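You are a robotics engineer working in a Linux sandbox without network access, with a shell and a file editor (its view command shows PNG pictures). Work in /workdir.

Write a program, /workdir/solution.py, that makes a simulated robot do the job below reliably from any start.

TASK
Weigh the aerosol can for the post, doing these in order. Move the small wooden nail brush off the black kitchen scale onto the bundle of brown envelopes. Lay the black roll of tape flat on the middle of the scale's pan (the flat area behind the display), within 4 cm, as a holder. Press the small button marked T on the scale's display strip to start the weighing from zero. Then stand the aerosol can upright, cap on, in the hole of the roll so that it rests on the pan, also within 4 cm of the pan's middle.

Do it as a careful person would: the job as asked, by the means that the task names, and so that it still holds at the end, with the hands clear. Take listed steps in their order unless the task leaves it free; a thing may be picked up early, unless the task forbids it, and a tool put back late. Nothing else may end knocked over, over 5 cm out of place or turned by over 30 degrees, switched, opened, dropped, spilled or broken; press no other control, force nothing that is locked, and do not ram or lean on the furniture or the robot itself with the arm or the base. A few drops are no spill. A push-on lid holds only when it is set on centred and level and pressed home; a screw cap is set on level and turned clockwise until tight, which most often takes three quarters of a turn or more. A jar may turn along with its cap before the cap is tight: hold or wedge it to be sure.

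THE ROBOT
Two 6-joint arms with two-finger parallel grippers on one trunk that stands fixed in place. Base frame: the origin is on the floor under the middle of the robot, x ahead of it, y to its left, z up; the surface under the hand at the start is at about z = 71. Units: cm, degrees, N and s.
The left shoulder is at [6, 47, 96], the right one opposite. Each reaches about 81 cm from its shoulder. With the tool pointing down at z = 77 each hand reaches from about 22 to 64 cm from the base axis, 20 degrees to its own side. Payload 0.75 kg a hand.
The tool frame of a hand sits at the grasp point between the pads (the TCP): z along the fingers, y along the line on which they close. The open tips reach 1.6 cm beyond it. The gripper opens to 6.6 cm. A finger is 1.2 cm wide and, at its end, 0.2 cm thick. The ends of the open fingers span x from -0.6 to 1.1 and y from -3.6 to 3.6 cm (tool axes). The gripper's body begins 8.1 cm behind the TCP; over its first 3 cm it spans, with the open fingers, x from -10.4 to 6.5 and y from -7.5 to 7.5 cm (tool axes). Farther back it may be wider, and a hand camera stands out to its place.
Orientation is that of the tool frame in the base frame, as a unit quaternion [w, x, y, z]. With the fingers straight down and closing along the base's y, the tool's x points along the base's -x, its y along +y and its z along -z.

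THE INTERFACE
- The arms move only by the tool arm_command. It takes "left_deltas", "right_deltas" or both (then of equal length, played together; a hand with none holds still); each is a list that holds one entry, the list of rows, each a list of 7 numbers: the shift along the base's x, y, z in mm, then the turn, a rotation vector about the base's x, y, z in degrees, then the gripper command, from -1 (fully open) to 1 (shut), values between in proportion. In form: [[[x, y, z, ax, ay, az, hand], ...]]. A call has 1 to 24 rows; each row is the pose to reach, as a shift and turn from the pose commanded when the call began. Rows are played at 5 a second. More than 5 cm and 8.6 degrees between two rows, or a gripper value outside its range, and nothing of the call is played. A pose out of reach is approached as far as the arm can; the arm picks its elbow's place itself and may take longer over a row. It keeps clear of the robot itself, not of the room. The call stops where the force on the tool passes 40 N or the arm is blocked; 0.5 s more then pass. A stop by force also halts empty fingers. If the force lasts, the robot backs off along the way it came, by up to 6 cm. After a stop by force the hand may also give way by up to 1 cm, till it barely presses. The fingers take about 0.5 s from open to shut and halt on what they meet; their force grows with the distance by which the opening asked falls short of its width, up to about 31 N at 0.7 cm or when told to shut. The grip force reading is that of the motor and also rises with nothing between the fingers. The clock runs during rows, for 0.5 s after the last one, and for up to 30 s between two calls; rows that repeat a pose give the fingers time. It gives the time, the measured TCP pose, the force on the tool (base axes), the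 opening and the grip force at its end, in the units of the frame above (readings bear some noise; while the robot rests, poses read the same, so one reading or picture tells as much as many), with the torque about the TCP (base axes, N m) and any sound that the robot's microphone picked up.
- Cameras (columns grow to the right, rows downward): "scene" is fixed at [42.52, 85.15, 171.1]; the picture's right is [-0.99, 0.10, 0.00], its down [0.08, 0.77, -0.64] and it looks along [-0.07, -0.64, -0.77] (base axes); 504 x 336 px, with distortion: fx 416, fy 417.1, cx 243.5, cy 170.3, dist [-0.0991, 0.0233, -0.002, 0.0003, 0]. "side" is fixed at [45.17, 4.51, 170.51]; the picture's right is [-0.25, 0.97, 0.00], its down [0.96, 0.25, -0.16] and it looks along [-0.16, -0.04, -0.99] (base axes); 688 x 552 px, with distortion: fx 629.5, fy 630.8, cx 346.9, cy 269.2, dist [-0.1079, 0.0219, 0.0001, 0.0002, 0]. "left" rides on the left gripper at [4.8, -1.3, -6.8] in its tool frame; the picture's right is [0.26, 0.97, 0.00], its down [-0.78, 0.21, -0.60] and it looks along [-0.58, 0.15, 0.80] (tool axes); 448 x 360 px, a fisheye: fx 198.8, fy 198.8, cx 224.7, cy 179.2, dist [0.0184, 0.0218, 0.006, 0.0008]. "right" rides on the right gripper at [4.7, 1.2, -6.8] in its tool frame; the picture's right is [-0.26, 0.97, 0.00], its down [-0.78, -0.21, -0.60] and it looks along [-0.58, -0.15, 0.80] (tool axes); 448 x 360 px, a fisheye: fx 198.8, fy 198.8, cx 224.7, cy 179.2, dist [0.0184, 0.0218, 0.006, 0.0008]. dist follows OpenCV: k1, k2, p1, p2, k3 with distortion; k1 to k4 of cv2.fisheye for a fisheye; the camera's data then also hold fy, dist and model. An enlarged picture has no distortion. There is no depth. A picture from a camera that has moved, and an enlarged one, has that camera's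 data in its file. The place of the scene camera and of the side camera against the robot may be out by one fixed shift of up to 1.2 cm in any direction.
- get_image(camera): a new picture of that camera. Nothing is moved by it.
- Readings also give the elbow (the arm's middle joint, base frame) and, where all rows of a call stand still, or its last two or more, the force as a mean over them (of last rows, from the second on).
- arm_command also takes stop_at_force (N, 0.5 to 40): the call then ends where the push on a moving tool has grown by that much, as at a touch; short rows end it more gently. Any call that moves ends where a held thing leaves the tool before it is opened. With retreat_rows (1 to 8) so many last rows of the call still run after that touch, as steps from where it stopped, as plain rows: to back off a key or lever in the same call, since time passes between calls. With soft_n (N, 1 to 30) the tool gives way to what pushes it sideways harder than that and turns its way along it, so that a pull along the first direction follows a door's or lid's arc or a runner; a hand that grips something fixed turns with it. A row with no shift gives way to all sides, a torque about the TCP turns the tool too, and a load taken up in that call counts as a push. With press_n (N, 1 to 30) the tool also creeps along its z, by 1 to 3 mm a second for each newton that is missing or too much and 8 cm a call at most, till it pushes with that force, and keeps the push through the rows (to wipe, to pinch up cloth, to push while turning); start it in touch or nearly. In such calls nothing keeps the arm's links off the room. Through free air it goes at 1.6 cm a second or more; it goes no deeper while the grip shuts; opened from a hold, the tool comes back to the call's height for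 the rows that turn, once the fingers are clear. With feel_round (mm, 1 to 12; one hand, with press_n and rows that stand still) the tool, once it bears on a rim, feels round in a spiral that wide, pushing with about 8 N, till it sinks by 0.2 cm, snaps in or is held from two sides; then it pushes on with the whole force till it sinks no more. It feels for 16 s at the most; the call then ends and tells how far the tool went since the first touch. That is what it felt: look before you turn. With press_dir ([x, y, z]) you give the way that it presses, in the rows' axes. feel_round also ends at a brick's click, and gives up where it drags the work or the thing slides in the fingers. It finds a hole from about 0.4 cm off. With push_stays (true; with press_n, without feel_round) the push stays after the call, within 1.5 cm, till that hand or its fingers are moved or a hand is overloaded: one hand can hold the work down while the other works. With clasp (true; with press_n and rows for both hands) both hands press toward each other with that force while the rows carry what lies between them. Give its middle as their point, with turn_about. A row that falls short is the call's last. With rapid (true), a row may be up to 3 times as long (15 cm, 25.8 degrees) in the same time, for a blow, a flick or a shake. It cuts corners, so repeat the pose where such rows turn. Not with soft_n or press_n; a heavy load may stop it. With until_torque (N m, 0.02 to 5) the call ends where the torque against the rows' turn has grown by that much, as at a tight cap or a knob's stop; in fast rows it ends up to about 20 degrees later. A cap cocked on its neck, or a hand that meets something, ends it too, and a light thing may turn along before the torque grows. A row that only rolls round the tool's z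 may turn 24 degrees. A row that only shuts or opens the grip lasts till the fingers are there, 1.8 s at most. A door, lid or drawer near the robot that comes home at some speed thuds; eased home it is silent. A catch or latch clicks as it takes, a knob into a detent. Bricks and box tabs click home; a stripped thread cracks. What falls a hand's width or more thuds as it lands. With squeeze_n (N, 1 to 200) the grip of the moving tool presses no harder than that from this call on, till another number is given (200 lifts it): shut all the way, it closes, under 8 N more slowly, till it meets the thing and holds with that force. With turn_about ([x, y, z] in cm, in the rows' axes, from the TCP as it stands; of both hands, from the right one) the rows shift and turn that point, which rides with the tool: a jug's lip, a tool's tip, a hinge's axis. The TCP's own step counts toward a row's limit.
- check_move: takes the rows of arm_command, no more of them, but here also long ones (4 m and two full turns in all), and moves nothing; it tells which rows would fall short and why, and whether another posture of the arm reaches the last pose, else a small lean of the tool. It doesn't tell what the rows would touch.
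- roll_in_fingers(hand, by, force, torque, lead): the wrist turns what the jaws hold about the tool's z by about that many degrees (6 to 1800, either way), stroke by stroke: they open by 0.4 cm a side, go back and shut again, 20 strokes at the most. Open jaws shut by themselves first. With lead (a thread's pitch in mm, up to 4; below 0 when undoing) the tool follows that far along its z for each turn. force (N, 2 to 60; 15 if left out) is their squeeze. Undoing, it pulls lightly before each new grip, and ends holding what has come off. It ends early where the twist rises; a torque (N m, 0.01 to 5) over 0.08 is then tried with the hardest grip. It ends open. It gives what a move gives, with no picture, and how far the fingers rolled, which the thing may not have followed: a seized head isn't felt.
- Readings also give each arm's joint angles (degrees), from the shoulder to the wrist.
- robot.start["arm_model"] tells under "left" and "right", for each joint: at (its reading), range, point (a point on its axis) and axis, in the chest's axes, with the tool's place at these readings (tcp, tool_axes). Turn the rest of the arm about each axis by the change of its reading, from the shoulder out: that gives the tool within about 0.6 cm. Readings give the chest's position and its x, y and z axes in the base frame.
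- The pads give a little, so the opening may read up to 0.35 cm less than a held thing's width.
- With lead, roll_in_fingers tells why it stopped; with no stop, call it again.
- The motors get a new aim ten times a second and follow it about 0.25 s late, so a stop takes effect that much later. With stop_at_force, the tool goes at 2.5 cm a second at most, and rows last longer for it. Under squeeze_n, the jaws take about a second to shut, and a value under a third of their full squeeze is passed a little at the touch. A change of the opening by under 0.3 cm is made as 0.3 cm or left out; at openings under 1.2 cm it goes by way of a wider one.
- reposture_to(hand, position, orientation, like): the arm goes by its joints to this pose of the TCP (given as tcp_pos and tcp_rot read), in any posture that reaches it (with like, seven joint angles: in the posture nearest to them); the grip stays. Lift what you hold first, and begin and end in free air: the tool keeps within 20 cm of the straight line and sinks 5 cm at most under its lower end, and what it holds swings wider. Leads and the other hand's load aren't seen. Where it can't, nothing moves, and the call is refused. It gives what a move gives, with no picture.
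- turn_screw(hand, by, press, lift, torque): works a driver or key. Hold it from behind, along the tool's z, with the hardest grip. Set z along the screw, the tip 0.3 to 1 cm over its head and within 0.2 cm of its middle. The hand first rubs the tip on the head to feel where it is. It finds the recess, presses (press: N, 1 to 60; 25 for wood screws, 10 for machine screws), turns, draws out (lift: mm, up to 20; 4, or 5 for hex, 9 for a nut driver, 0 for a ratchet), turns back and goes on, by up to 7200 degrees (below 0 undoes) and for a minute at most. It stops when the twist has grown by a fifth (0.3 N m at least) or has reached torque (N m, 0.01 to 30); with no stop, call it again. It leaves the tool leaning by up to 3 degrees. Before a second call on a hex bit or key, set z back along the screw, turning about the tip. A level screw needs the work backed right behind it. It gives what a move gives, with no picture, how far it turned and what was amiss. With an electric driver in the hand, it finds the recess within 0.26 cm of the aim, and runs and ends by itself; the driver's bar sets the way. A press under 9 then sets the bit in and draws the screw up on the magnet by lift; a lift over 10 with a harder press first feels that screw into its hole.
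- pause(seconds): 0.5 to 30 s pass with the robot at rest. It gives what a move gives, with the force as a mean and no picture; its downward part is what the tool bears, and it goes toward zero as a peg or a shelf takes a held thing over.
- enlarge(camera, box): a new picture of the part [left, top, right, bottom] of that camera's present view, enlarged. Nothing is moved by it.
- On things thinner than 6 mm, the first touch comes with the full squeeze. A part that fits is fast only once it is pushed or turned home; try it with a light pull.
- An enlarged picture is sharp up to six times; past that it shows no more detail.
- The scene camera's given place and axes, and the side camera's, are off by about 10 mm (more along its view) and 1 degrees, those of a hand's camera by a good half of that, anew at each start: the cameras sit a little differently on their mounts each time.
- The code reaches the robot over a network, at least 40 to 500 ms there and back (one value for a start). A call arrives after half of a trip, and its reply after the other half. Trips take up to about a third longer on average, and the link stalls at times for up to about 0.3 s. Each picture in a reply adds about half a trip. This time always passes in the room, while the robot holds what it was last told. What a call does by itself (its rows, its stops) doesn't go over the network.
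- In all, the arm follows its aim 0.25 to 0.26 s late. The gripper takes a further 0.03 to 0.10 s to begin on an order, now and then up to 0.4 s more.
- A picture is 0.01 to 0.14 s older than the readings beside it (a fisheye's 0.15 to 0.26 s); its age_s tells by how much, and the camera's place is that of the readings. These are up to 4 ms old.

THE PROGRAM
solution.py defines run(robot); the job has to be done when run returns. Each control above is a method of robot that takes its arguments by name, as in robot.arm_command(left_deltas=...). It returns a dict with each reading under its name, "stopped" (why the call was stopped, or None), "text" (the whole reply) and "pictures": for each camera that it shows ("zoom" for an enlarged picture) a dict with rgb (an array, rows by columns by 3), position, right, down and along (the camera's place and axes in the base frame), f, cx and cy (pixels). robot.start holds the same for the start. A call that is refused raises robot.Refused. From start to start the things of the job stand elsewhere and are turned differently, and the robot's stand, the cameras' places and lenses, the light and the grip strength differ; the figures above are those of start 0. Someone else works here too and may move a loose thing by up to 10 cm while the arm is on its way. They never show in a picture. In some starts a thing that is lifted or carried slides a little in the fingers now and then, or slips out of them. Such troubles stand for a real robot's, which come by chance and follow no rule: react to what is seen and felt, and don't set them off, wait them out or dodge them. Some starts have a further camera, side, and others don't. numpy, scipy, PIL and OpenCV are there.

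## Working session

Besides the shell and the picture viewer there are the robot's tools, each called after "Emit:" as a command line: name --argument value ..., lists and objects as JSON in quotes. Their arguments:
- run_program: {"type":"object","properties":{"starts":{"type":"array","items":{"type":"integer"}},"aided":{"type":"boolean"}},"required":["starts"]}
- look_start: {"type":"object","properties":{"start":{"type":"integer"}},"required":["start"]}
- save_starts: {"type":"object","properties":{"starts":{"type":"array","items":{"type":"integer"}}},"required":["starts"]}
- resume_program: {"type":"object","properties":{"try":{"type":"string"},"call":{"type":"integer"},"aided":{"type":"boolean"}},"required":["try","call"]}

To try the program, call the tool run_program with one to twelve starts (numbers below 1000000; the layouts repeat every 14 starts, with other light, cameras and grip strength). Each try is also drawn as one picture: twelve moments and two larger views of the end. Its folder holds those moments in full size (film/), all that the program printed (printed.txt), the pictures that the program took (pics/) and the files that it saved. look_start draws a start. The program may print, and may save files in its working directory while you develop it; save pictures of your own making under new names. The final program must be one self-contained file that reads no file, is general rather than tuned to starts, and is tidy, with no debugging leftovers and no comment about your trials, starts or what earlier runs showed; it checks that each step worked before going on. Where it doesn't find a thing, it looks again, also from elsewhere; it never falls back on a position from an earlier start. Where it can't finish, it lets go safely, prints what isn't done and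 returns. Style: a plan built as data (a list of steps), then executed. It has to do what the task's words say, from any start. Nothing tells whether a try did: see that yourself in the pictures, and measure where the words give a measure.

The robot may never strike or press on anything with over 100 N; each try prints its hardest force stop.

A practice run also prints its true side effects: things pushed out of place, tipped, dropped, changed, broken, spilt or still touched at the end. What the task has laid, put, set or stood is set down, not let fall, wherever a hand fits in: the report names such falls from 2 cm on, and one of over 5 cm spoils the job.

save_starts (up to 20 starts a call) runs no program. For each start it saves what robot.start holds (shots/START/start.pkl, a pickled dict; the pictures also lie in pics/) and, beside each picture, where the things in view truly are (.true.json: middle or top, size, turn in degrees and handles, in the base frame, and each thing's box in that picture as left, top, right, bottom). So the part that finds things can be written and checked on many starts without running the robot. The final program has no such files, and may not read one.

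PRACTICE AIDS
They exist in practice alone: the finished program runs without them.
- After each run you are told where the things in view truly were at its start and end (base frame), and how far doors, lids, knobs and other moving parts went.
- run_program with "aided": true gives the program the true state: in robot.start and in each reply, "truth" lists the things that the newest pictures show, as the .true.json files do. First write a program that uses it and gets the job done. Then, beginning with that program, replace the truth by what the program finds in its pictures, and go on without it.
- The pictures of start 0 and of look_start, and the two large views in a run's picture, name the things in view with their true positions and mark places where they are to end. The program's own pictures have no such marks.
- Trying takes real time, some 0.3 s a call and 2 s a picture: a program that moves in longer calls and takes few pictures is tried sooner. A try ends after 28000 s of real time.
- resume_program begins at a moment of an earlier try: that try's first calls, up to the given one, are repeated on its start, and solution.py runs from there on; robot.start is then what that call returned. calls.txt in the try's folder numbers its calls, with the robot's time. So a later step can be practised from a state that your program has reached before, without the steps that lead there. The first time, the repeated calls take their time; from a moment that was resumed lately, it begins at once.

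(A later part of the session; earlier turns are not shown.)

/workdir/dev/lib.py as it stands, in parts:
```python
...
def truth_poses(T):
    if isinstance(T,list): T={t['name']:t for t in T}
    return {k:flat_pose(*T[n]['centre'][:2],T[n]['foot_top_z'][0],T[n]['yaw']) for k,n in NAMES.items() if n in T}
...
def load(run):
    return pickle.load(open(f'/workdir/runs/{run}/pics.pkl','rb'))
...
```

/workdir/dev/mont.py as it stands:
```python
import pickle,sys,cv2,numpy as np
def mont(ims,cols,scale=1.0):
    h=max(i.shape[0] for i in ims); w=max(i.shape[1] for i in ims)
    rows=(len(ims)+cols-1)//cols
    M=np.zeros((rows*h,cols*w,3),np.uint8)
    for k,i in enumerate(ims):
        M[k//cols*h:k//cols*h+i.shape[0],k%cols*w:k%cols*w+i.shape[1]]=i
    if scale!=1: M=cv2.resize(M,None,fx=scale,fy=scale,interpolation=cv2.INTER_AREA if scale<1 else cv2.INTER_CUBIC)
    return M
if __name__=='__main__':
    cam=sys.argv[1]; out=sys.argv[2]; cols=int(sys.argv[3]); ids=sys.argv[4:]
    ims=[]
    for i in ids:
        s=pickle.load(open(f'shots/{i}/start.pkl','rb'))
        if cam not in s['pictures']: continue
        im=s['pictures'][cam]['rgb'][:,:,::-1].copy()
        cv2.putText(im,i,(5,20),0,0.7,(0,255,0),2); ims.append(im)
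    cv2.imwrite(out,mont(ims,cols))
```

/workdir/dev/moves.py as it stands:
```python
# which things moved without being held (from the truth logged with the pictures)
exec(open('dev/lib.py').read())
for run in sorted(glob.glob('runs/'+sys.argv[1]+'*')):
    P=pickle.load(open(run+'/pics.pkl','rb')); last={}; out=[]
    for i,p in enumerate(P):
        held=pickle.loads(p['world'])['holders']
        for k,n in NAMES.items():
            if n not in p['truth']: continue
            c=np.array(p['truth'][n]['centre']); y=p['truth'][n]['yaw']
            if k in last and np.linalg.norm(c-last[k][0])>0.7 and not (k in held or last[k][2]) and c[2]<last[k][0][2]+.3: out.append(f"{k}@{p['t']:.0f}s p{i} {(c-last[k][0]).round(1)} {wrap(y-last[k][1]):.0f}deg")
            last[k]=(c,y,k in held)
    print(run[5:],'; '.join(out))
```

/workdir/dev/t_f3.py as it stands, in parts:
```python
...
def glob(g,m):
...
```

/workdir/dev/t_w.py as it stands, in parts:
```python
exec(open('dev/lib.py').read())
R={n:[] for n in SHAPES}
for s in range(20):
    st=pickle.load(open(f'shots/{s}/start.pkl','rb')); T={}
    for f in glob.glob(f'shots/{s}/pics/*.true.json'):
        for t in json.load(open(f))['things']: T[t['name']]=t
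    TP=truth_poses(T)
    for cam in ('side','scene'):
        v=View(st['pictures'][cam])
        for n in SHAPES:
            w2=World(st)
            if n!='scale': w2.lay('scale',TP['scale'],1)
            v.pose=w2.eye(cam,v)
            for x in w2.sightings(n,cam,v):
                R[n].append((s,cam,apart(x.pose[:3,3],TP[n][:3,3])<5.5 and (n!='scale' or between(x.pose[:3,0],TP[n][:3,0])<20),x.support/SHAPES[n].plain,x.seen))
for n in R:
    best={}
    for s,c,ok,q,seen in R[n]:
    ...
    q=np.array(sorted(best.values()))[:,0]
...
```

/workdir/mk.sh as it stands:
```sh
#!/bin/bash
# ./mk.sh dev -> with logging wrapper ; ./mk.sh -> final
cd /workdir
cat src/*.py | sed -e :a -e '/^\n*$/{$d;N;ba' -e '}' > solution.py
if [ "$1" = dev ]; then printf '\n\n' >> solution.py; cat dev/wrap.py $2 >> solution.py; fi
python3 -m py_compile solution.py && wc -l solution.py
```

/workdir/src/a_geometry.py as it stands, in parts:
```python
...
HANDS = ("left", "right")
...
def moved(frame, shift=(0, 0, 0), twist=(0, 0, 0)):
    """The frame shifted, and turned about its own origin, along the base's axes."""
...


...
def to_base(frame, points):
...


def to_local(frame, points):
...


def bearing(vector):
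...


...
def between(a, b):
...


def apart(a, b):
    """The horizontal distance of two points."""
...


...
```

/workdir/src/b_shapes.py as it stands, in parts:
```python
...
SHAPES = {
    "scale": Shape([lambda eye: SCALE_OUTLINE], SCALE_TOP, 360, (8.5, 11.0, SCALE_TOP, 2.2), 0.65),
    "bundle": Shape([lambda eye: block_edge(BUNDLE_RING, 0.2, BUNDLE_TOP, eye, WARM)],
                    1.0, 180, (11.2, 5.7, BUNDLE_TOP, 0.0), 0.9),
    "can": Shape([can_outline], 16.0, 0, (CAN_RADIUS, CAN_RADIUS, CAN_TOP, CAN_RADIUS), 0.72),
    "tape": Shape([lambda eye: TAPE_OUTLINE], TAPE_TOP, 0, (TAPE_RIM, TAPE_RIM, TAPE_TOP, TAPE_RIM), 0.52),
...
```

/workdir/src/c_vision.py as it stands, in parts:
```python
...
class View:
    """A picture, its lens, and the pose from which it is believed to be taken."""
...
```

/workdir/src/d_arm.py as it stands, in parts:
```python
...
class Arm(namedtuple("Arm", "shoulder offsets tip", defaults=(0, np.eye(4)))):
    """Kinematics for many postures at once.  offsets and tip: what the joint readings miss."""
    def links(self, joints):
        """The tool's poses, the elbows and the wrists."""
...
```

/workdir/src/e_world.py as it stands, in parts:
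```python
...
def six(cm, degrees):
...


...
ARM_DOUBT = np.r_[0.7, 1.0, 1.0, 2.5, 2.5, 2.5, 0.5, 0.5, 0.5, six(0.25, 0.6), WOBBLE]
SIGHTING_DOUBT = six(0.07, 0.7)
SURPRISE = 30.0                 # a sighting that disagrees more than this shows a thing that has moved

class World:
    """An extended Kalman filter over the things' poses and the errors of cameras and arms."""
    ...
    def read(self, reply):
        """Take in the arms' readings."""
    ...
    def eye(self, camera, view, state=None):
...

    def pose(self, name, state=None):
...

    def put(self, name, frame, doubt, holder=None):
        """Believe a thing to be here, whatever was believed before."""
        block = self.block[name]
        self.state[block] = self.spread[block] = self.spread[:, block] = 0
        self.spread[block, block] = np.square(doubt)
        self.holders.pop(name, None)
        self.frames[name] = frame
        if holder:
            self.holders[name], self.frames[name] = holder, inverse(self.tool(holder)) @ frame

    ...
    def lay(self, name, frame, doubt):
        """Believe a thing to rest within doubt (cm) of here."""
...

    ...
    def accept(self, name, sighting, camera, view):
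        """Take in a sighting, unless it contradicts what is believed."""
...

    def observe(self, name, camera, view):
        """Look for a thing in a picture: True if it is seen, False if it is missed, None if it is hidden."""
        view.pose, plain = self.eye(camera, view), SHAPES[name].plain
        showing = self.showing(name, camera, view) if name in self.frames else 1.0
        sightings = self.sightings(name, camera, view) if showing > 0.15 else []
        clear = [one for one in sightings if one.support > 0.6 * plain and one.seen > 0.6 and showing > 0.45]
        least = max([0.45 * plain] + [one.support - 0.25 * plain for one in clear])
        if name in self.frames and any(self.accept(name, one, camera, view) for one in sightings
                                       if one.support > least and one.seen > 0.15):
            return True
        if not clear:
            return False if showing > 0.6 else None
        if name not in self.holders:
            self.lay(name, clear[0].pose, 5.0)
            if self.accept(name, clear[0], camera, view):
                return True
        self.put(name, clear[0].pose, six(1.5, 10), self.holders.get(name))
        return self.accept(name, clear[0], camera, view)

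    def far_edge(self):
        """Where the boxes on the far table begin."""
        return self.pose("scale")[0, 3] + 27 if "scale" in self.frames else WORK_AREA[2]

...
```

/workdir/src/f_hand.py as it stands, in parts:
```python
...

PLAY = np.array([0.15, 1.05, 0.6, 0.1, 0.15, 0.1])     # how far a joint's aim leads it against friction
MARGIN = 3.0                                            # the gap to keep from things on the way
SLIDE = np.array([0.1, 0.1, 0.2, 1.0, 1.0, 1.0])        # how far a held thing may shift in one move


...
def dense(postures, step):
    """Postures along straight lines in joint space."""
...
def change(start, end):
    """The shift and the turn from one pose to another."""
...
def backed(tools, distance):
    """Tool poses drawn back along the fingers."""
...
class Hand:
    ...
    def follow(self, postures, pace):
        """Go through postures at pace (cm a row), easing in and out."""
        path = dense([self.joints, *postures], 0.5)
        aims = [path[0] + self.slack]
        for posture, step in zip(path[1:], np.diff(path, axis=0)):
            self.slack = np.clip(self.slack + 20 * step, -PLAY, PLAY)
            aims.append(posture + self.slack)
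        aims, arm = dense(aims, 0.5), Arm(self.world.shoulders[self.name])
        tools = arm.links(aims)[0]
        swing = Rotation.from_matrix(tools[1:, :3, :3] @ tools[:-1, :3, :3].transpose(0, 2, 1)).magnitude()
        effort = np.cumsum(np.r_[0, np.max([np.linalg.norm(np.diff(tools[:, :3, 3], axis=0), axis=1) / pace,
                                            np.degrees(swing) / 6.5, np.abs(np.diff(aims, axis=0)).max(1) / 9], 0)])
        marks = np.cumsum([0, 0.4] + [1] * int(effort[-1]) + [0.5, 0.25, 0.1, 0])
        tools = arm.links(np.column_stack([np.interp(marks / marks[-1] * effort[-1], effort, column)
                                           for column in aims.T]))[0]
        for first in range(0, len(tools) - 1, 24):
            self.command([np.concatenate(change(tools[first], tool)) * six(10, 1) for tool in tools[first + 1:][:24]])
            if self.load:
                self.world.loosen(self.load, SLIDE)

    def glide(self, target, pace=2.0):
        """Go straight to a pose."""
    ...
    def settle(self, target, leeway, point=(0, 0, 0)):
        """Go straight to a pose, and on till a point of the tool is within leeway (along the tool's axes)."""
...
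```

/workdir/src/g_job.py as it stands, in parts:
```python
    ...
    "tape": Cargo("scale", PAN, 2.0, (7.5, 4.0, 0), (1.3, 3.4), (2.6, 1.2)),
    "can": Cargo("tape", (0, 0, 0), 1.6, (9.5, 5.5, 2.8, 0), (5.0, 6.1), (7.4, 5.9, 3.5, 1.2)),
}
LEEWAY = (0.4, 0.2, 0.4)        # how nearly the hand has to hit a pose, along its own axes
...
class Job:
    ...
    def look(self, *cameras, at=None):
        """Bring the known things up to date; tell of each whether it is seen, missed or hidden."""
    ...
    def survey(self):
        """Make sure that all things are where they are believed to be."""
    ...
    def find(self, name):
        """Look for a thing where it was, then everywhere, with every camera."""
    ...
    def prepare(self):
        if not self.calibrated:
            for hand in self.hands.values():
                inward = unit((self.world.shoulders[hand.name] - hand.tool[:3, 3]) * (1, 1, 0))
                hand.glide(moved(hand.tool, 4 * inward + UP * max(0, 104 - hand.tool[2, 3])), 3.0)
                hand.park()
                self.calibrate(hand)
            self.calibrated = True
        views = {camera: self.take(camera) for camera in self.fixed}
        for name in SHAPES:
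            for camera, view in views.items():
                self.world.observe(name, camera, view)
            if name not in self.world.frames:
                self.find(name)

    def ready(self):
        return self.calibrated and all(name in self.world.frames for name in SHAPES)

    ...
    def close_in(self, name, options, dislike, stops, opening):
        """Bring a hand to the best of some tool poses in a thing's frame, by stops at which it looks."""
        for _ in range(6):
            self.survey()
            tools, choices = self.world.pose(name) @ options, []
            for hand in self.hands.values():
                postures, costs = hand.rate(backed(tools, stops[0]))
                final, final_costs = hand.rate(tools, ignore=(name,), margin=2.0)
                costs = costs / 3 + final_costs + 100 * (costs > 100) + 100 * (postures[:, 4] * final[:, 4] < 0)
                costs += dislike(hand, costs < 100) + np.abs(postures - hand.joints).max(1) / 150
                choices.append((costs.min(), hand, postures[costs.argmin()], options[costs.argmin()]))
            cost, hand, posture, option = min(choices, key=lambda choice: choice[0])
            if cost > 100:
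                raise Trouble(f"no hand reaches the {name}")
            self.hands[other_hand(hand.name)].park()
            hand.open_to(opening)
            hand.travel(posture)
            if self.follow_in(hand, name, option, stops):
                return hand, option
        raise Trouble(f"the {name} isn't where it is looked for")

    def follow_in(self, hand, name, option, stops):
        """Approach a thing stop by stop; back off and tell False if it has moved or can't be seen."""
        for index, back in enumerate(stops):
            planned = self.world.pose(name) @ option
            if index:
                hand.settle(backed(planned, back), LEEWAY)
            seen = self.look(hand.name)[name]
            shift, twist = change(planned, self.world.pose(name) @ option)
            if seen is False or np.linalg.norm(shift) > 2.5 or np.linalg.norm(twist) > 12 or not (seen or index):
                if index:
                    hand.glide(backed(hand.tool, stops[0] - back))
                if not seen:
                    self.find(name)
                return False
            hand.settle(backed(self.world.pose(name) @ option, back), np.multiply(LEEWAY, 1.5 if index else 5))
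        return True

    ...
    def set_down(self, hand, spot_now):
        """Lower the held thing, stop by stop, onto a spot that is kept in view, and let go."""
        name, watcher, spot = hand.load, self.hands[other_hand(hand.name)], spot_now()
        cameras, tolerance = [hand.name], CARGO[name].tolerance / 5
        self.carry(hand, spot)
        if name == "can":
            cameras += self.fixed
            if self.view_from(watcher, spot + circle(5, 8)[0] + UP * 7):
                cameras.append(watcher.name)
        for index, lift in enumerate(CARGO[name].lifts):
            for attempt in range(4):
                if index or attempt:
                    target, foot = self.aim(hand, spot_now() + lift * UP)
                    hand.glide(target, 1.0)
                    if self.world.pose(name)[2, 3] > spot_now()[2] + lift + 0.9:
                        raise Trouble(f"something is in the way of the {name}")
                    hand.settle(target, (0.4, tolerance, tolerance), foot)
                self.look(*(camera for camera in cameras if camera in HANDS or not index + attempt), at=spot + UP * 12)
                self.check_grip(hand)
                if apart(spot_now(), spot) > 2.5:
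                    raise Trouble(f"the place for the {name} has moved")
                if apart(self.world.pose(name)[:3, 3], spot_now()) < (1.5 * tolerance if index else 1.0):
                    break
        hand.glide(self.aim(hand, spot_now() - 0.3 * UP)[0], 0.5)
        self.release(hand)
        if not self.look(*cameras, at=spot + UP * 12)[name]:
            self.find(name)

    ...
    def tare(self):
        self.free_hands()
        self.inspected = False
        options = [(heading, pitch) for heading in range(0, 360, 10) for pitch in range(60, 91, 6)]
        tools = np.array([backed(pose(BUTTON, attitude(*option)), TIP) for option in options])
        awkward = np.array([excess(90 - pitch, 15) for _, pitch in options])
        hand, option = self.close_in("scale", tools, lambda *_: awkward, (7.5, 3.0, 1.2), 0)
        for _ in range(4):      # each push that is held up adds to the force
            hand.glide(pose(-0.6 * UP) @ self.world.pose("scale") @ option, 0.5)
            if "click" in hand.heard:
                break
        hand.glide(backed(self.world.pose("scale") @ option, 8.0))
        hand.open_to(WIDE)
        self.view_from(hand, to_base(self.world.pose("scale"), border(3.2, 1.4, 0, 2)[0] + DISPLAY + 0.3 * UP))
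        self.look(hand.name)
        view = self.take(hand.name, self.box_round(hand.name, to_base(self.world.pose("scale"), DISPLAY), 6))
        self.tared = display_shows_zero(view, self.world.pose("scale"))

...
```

```bash
cd /workdir && python3 - <<'EOF'
import re
def sub(f,a,b,n=1):
    s=open(f).read(); assert s.count(a)>=1,(f,a); assert n!=1 or s.count(a)==1,(f,a,s.count(a)); open(f,'w').write(s.replace(a,b))
W='src/e_world.py'; H='src/f_hand.py'; J='src/g_job.py'
sub(W,"SURPRISE = 30.0 ","SURPRISE = 13.0 ")
sub(W,'''    def put(self, name, frame, doubt, holder=None):
        """Believe a thing to be here, whatever was believed before."""
        block = self.block[name]
        self.state[block] = self.spread[block] = self.spread[:, block] = 0
        self.spread[block, block] = np.square(doubt)
''','''    def reset(self, name, doubt):
        """Drop all that was learnt about a thing or an arm."""
        block = self.block[name]
        self.state[block] = self.spread[block] = self.spread[:, block] = 0
        self.spread[block, block] = np.square(doubt)

    def put(self, name, frame, doubt, holder=None):
        """Believe a thing to be here, whatever was believed before."""
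        self.reset(name, doubt)
''')
s=open(W).read()
a=s.index("    def observe(self"); b=s.index("    def far_edge(self")
s=s[:a]+'''    def relocate(self, name, sighting, camera, view, resting):
        """Believe a thing to have gone to where it is sighted, if that fits the picture."""
        before = self.state.copy(), self.spread.copy(), dict(self.frames)
        if resting:
            self.lay(name, sighting.pose, 5.0)
        else:
            self.put(name, sighting.pose, six(1.5, 10), self.holders.get(name))
        if self.accept(name, sighting, camera, view):
            return True
        self.state, self.spread, self.frames = before
        return False

    def observe(self, name, camera, view):
        """Look for a thing in a picture: True if it is seen, False if it is missed, None if it is hidden."""
        view.pose, plain, known = self.eye(camera, view), SHAPES[name].plain, name in self.frames
        showing = self.showing(name, camera, view) if known else 1.0
        sightings = self.sightings(name, camera, view) if showing > 0.15 else []
        faint = [one for one in sightings if known and one.support > 0.45 * plain and one.seen > 0.15]
        clear = [one for one in sightings if one.seen > 0.3
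                 and one.support / plain > 0.6 + 0.8 * max(0, 0.75 - min(one.seen, showing + 0.15))][:1]
        least = min(0.75, clear[0].support / plain - 0.25) * plain if clear else 0
        if (any(self.accept(name, one, camera, view) for one in faint if one.support > least)
                or any(self.relocate(name, one, camera, view, True) for one in clear if name not in self.holders)
                or any(self.accept(name, one, camera, view) for one in faint if one.support <= least)
                or any(self.relocate(name, one, camera, view, False) for one in clear)):
            return True
        return False if showing > 0.6 else None

'''+s[b:]
open(W,'w').write(s)

sub(H,'''PLAY = np.array([0.15, 1.05, 0.6, 0.1, 0.15, 0.1])     # how far a joint's aim leads it against friction
MARGIN = 3.0                                            # the gap to keep from things on the way
SLIDE = np.array([0.1, 0.1, 0.2, 1.0, 1.0, 1.0])        # how far a held thing may shift in one move
''','''PLAY = np.array([0.1, 0.45, 0.3, 0.05, 0.08, 0.05])     # how far a joint's aim leads it against friction
PLAY_PER_CM = np.array([0, 0.017, 0, 0, 0, 0])          # and how much more for each cm that the wrist is held out
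MARGIN = 3.0                                            # the gap to keep from things on the way
SLIDE = np.array([0.1, 0.1, 0.2, 1.0, 1.0, 1.0])        # how far a held thing may shift in one move
''')
sub(H,'''        path = dense([self.joints, *postures], 0.5)
        aims = [path[0] + self.slack]
        for posture, step in zip(path[1:], np.diff(path, axis=0)):
            self.slack = np.clip(self.slack + 20 * step, -PLAY, PLAY)
            aims.append(posture + self.slack)
        aims, arm = dense(aims, 0.5), Arm(self.world.shoulders[self.name])
''','''        path, arm = dense([self.joints, *postures], 0.5), Arm(self.world.shoulders[self.name])
        aims = [path[0] + self.slack]
        for posture, step, wrist in zip(path[1:], np.diff(path, axis=0), arm.links(path[1:])[2]):
            play = PLAY + PLAY_PER_CM * apart(wrist, arm.shoulder)
            self.slack = np.clip(self.slack + 20 * step, -play, play)
            aims.append(posture + self.slack)
        aims = dense(aims, 0.5)
''')
sub(H,'''        for _ in range(4):
            if (np.abs(to_local(target, to_base(self.tool, point)) - point) < leeway).all():
                return
            self.glide(target)
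''','''        for share in (1.0, 0.85, 0.6, 0.6):
            if (np.abs(to_local(target, to_base(self.tool, point)) - point) < leeway).all():
                return
            self.glide(moved(self.tool, *(share * part for part in change(self.tool, target))))
''')
sub(J,'''            if name not in self.world.frames:
                self.find(name)

    def ready''','''            if name not in self.world.frames:
                self.find(name)
        self.look(*HANDS)

    def ready''')
sub(J,'''        for _ in range(6):
            self.survey()
            tools, choices''','''        for misses in range(6):
            self.survey()
            tools, choices''')
sub(J,'''                return hand, option
        raise''','''                return hand, option
            if misses % 2:
                self.world.reset(hand.name, ARM_DOUBT)
        raise''')
sub(J,'''            if index:
                hand.settle(backed(planned, back), LEEWAY)
            seen = self.look''','''            if index:
                hand.settle(backed(planned, back), LEEWAY)
            else:
                self.look(*self.fixed)
            seen = self.look''')
sub(J,"(7.4, 5.9, 3.5, 1.2)","(7.4, 5.9, 3.2, 1.2)")
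sub(J,"spot_now()[2] + lift + 0.9","spot_now()[2] + lift + 1.2")
EOF
./mk.sh dev && python3 dev/t_w.py 2>&1 | tail -8 | cut -c1-200
```

```text
1480 solution.py
bundle true 40 [0.74 0.84 0.85 0.87 0.87 0.89 0.91 0.92 0.93] med 0.99 
   false [0.56 0.29 0.18 0.18 0.17 0.15 0.14 0.14 0.14]
can true 40 [0.04 0.23 0.37 0.73 0.74 0.77 0.85 0.92 0.93] med 1.07 
   false [0.33 0.19 0.18 0.16 0.15 0.13 0.13 0.07 0.07]
tape true 38 [0.46 0.52 0.54 0.56 0.56 0.58 0.64 0.65 0.68] med 0.91 
   false [0.51 0.38 0.34 0.34 0.34 0.34 0.34 0.33 0.33]
brush true 40 [0.55 0.64 0.79 0.8  0.82 0.82 0.87 0.88 0.9 ] med 1.02 
   false [0.86 0.84 0.75 0.74 0.68 0.56 0.55 0.54 0.5 ]
```

```bash
cd /workdir && cat dev/t_w.py; python3 dev/t_w.py 2>&1 | head -30 | cut -c1-200
```

```text
exec(open('dev/lib.py').read())
R={n:[] for n in SHAPES}
for s in range(20):
    st=pickle.load(open(f'shots/{s}/start.pkl','rb')); T={}
    for f in glob.glob(f'shots/{s}/pics/*.true.json'):
        for t in json.load(open(f))['things']: T[t['name']]=t
    TP=truth_poses(T)
    for cam in ('side','scene'):
        v=View(st['pictures'][cam])
        for n in SHAPES:
            w2=World(st)
            if n!='scale': w2.lay('scale',TP['scale'],1)
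            v.pose=w2.eye(cam,v)
            for x in w2.sightings(n,cam,v):
                R[n].append((s,cam,apart(x.pose[:3,3],TP[n][:3,3])<5.5 and (n!='scale' or between(x.pose[:3,0],TP[n][:3,0])<20),x.support/SHAPES[n].plain,x.seen))
for n in R:
    best={}
    for s,c,ok,q,seen in R[n]:
        if ok and q>best.get((s,c),(0,0))[0]: best[s,c]=(q,seen)
    q=np.array(sorted(best.values()))[:,0]
    print(n,'true',len(best),q[:9],'med',np.median(q).round(2),'\n   false',np.sort([r[3] for r in R[n] if not r[2] and r[4]>.5])[::-1][:9])
scale true 40 [0.67 0.69 0.7  0.75 0.75 0.79 0.8  0.83 0.86] med 1.14 
   false [0.87 0.82 0.81 0.78 0.78 0.76 0.76 0.74 0.69]
bundle true 40 [0.74 0.84 0.85 0.87 0.87 0.89 0.91 0.92 0.93] med 0.99 
   false [0.56 0.29 0.18 0.18 0.17 0.15 0.14 0.14 0.14]
can true 40 [0.04 0.23 0.37 0.73 0.74 0.77 0.85 0.92 0.93] med 1.07 
   false [0.33 0.19 0.18 0.16 0.15 0.13 0.13 0.07 0.07]
tape true 38 [0.46 0.52 0.54 0.56 0.56 0.58 0.64 0.65 0.68] med 0.91 
   false [0.51 0.38 0.34 0.34 0.34 0.34 0.34 0.33 0.33]
brush true 40 [0.55 0.64 0.79 0.8  0.82 0.82 0.87 0.88 0.9 ] med 1.02 
   false [0.86 0.84 0.75 0.74 0.68 0.56 0.55 0.54 0.5 ]
```

Emit:
run_program --starts '[13]' --aided true

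```text
start 13: the program ran to its end; ended at 162 s after 131 calls; force stops 0; side effects: none; picture: runs/010_start13/film.png
truly, at the start (base frame, cm): nail brush middle [42.5, 2.6, 74.5], turned 94.0 degrees; bundle of envelopes middle [59.0, 32.4, 71.7], turned -12.0 degrees; duct tape middle [45.2, -20.4, 73.4], turned -56.0 degrees; kitchen scale pan top [48.8, 5.0, 72.8], turned -90.0 degrees; kitchen scale tare button middle [38.4, -0.5, 72.9], slid to -0.0 (shut 0.0, open 0.2); air freshener can middle [60.7, -18.3, 80.7], turned -110.0 degrees; lid middle [60.7, -18.3, 90.0], turned -110.0 degrees; kitchen scale middle [47.0, 5.0, 71.9], turned -90.0 degrees; front short carton flap middle [82.5, -22.1, 85.5], turned to -0.0 degrees (shut 0.0, open 160.0)
truly, at the end (base frame, cm): nail brush middle [59.2, 32.5, 74.1], turned 150.0 degrees; bundle of envelopes middle [59.0, 32.4, 71.7], turned -12.0 degrees; duct tape middle [49.3, 5.1, 75.2], turned -95.0 degrees; kitchen scale pan top [48.8, 5.0, 72.8], turned -90.0 degrees; kitchen scale tare button middle [38.4, -0.5, 72.9], slid to -0.0 (shut 0.0, open 0.2); air freshener can middle [49.1, 5.3, 82.5], turned -89.0 degrees; lid middle [49.1, 5.3, 91.8], turned -89.0 degrees
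truly, parts that move: kitchen scale tare button slides from 0 (shut) to 2 (open) mm: -0 at the start, -0 to 2 on the way, -0 at the end; front short carton flap turns from 0 (shut) to 160 (open) degrees: -0 at the start, -0 to -0 on the way, -0 at the end; shoe box lid turns from 0 (shut) to 165 (open) degrees: -0 at the start, -0 to -0 on the way, -0 at the end; left long carton flap turns from 0 (shut) to 160 (open) degrees: 0 at the start, 0 to 0 on the way, 0 at the end; right long carton flap turns from 0 (shut) to 160 (open) degrees: 0 at the start, 0 to 0 on the way, 0 at the end
t 161.6 cpu 23 calls 131 pics 72 troubles 0
```

```bash
cd /workdir && python3 dev/moves.py 010; cat > dev/t_w3.py <<'EOF'
exec(open('dev/lib.py').read())
for s in range(20):
    st=pickle.load(open(f'shots/{s}/start.pkl','rb')); T={}
    for f in glob.glob(f'shots/{s}/pics/*.true.json'):
        for t in json.load(open(f))['things']: T[t['name']]=t
    TP=truth_poses(T)
    for cam in ('side','scene'):
        v=View(st['pictures'][cam])
        for n in ('brush','scale'):
            w2=World(st)
            if n!='scale': w2.lay('scale',TP['scale'],1)
            v.pose=w2.eye(cam,v); S=w2.sightings(n,cam,v)
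            ok=[apart(x.pose[:3,3],TP[n][:3,3])<5.5 and (n!='scale' or between(x.pose[:3,0],TP[n][:3,0])<20) for x in S]
            for x,o in zip(S,ok):
                if not o and x.support/SHAPES[n].plain>.6 and x.seen>.3: print(s,cam,n,x.pose[:3,3],round(bearing(x.pose[:3,0])),'%.2f/%.2f'%(x.support/SHAPES[n].plain,x.seen),'best ok',ok[0],'%.2f'%(S[0].support/SHAPES[n].plain),{k:round(apart(x.pose[:3,3],TP[k][:3,3])) for k in TP})
EOF
python3 dev/t_w3.py | cut -c1-170
```

```text
010_start13 
0 side scale [43.03 -0.29 71.75] 89 0.62/0.98 best ok True 0.69 {'scale': 1, 'bundle': 26, 'brush': 6, 'tape': 28, 'can': 21}
0 scene brush [ 56.44 -39.19  72.99] 111 0.84/1.00 best ok True 1.06 {'scale': 42, 'bundle': 65, 'brush': 47, 'tape': 23, 'can': 21}
0 scene brush [ 56.34 -41.01  71.91] 99 0.68/1.00 best ok True 1.06 {'scale': 43, 'bundle': 67, 'brush': 48, 'tape': 24, 'can': 22}
0 scene scale [26.12 -1.74 70.4 ] 90 0.78/1.00 best ok True 1.26 {'scale': 16, 'bundle': 34, 'brush': 14, 'tape': 28, 'can': 31}
2 side scale [31.04 -0.51 71.49] 88 0.76/1.00 best ok True 1.34 {'scale': 16, 'bundle': 32, 'brush': 13, 'tape': 31, 'can': 42}
2 side scale [31.3  -1.38 71.49] 92 0.68/0.98 best ok True 1.34 {'scale': 16, 'bundle': 32, 'brush': 12, 'tape': 30, 'can': 41}
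2 scene scale [30.32  0.7  71.61] 90 0.76/0.79 best ok True 1.20 {'scale': 17, 'bundle': 32, 'brush': 14, 'tape': 32, 'can': 43}
3 scene scale [31.08  6.66 71.45] 85 0.69/1.00 best ok True 1.25 {'scale': 16, 'bundle': 37, 'brush': 16, 'tape': 31, 'can': 41}
3 scene scale [31.4   5.08 71.71] 93 0.66/1.00 best ok True 1.25 {'scale': 16, 'bundle': 38, 'brush': 16, 'tape': 29, 'can': 40}
5 scene brush [ 55.55 -31.56  71.5 ] 46 0.74/1.00 best ok True 0.87 {'scale': 30, 'bundle': 66, 'brush': 30, 'tape': 24, 'can': 8}
6 side scale [48.09  4.23 71.99] 90 0.78/0.84 best ok True 1.13 {'scale': 1, 'bundle': 29, 'brush': 6, 'tape': 21, 'can': 29}
6 scene scale [28.87  2.29 72.07] 95 0.68/1.00 best ok True 1.31 {'scale': 18, 'bundle': 43, 'brush': 20, 'tape': 25, 'can': 43}
7 scene brush [ 64.12 -19.26  71.48] 92 0.83/0.46 best ok True 0.93 {'scale': 26, 'bundle': 41, 'brush': 33, 'tape': 25, 'can': 7}
8 scene scale [23.37 -0.28 71.57] 93 0.82/0.79 best ok True 1.28 {'scale': 19, 'bundle': 40, 'brush': 22, 'tape': 33, 'can': 36}
10 side scale [43.6   4.79 72.66] 90 0.64/1.00 best ok True 0.67 {'scale': 2, 'bundle': 26, 'brush': 7, 'tape': 28, 'can': 17}
10 scene scale [24.32  3.55 71.44] 87 0.60/1.00 best ok True 1.15 {'scale': 18, 'bundle': 36, 'brush': 25, 'tape': 26, 'can': 35}
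14 side scale [25.23 -0.52 72.33] 89 0.65/1.00 best ok True 1.26 {'scale': 17, 'bundle': 33, 'brush': 14, 'tape': 29, 'can': 33}
14 side scale [25.28 -0.78 71.86] 90 0.64/1.00 best ok True 1.26 {'scale': 17, 'bundle': 34, 'brush': 14, 'tape': 29, 'can': 33}
16 side scale [31.02 -0.52 72.28] 89 0.87/0.74 best ok True 1.27 {'scale': 16, 'bundle': 32, 'brush': 13, 'tape': 31, 'can': 42}
17 scene scale [28.9   7.25 71.05] 85 0.81/0.76 best ok True 1.30 {'scale': 18, 'bundle': 39, 'brush': 18, 'tape': 32, 'can': 43}
17 scene scale [29.25  5.75 71.91] 92 0.74/0.81 best ok True 1.30 {'scale': 18, 'bundle': 39, 'brush': 18, 'tape': 30, 'can': 42}
18 scene scale [21.36  4.25 71.06] 94 0.63/1.00 best ok True 1.19 {'scale': 21, 'bundle': 38, 'brush': 18, 'tape': 23, 'can': 41}
19 side scale [25.39 -3.92 71.72] 89 0.67/1.00 best ok True 1.33 {'scale': 17, 'bundle': 42, 'brush': 14, 'tape': 19, 'can': 41}
19 scene brush [ 34.34 -10.56  71.84] 133 0.86/1.00 best ok False 0.86 {'scale': 9, 'bundle': 45, 'brush': 6, 'tape': 10, 'can': 30}
19 scene brush [ 34.21 -11.33  72.15] 132 0.75/1.00 best ok False 0.86 {'scale': 10, 'bundle': 46, 'brush': 7, 'tape': 10, 'can': 30}
```

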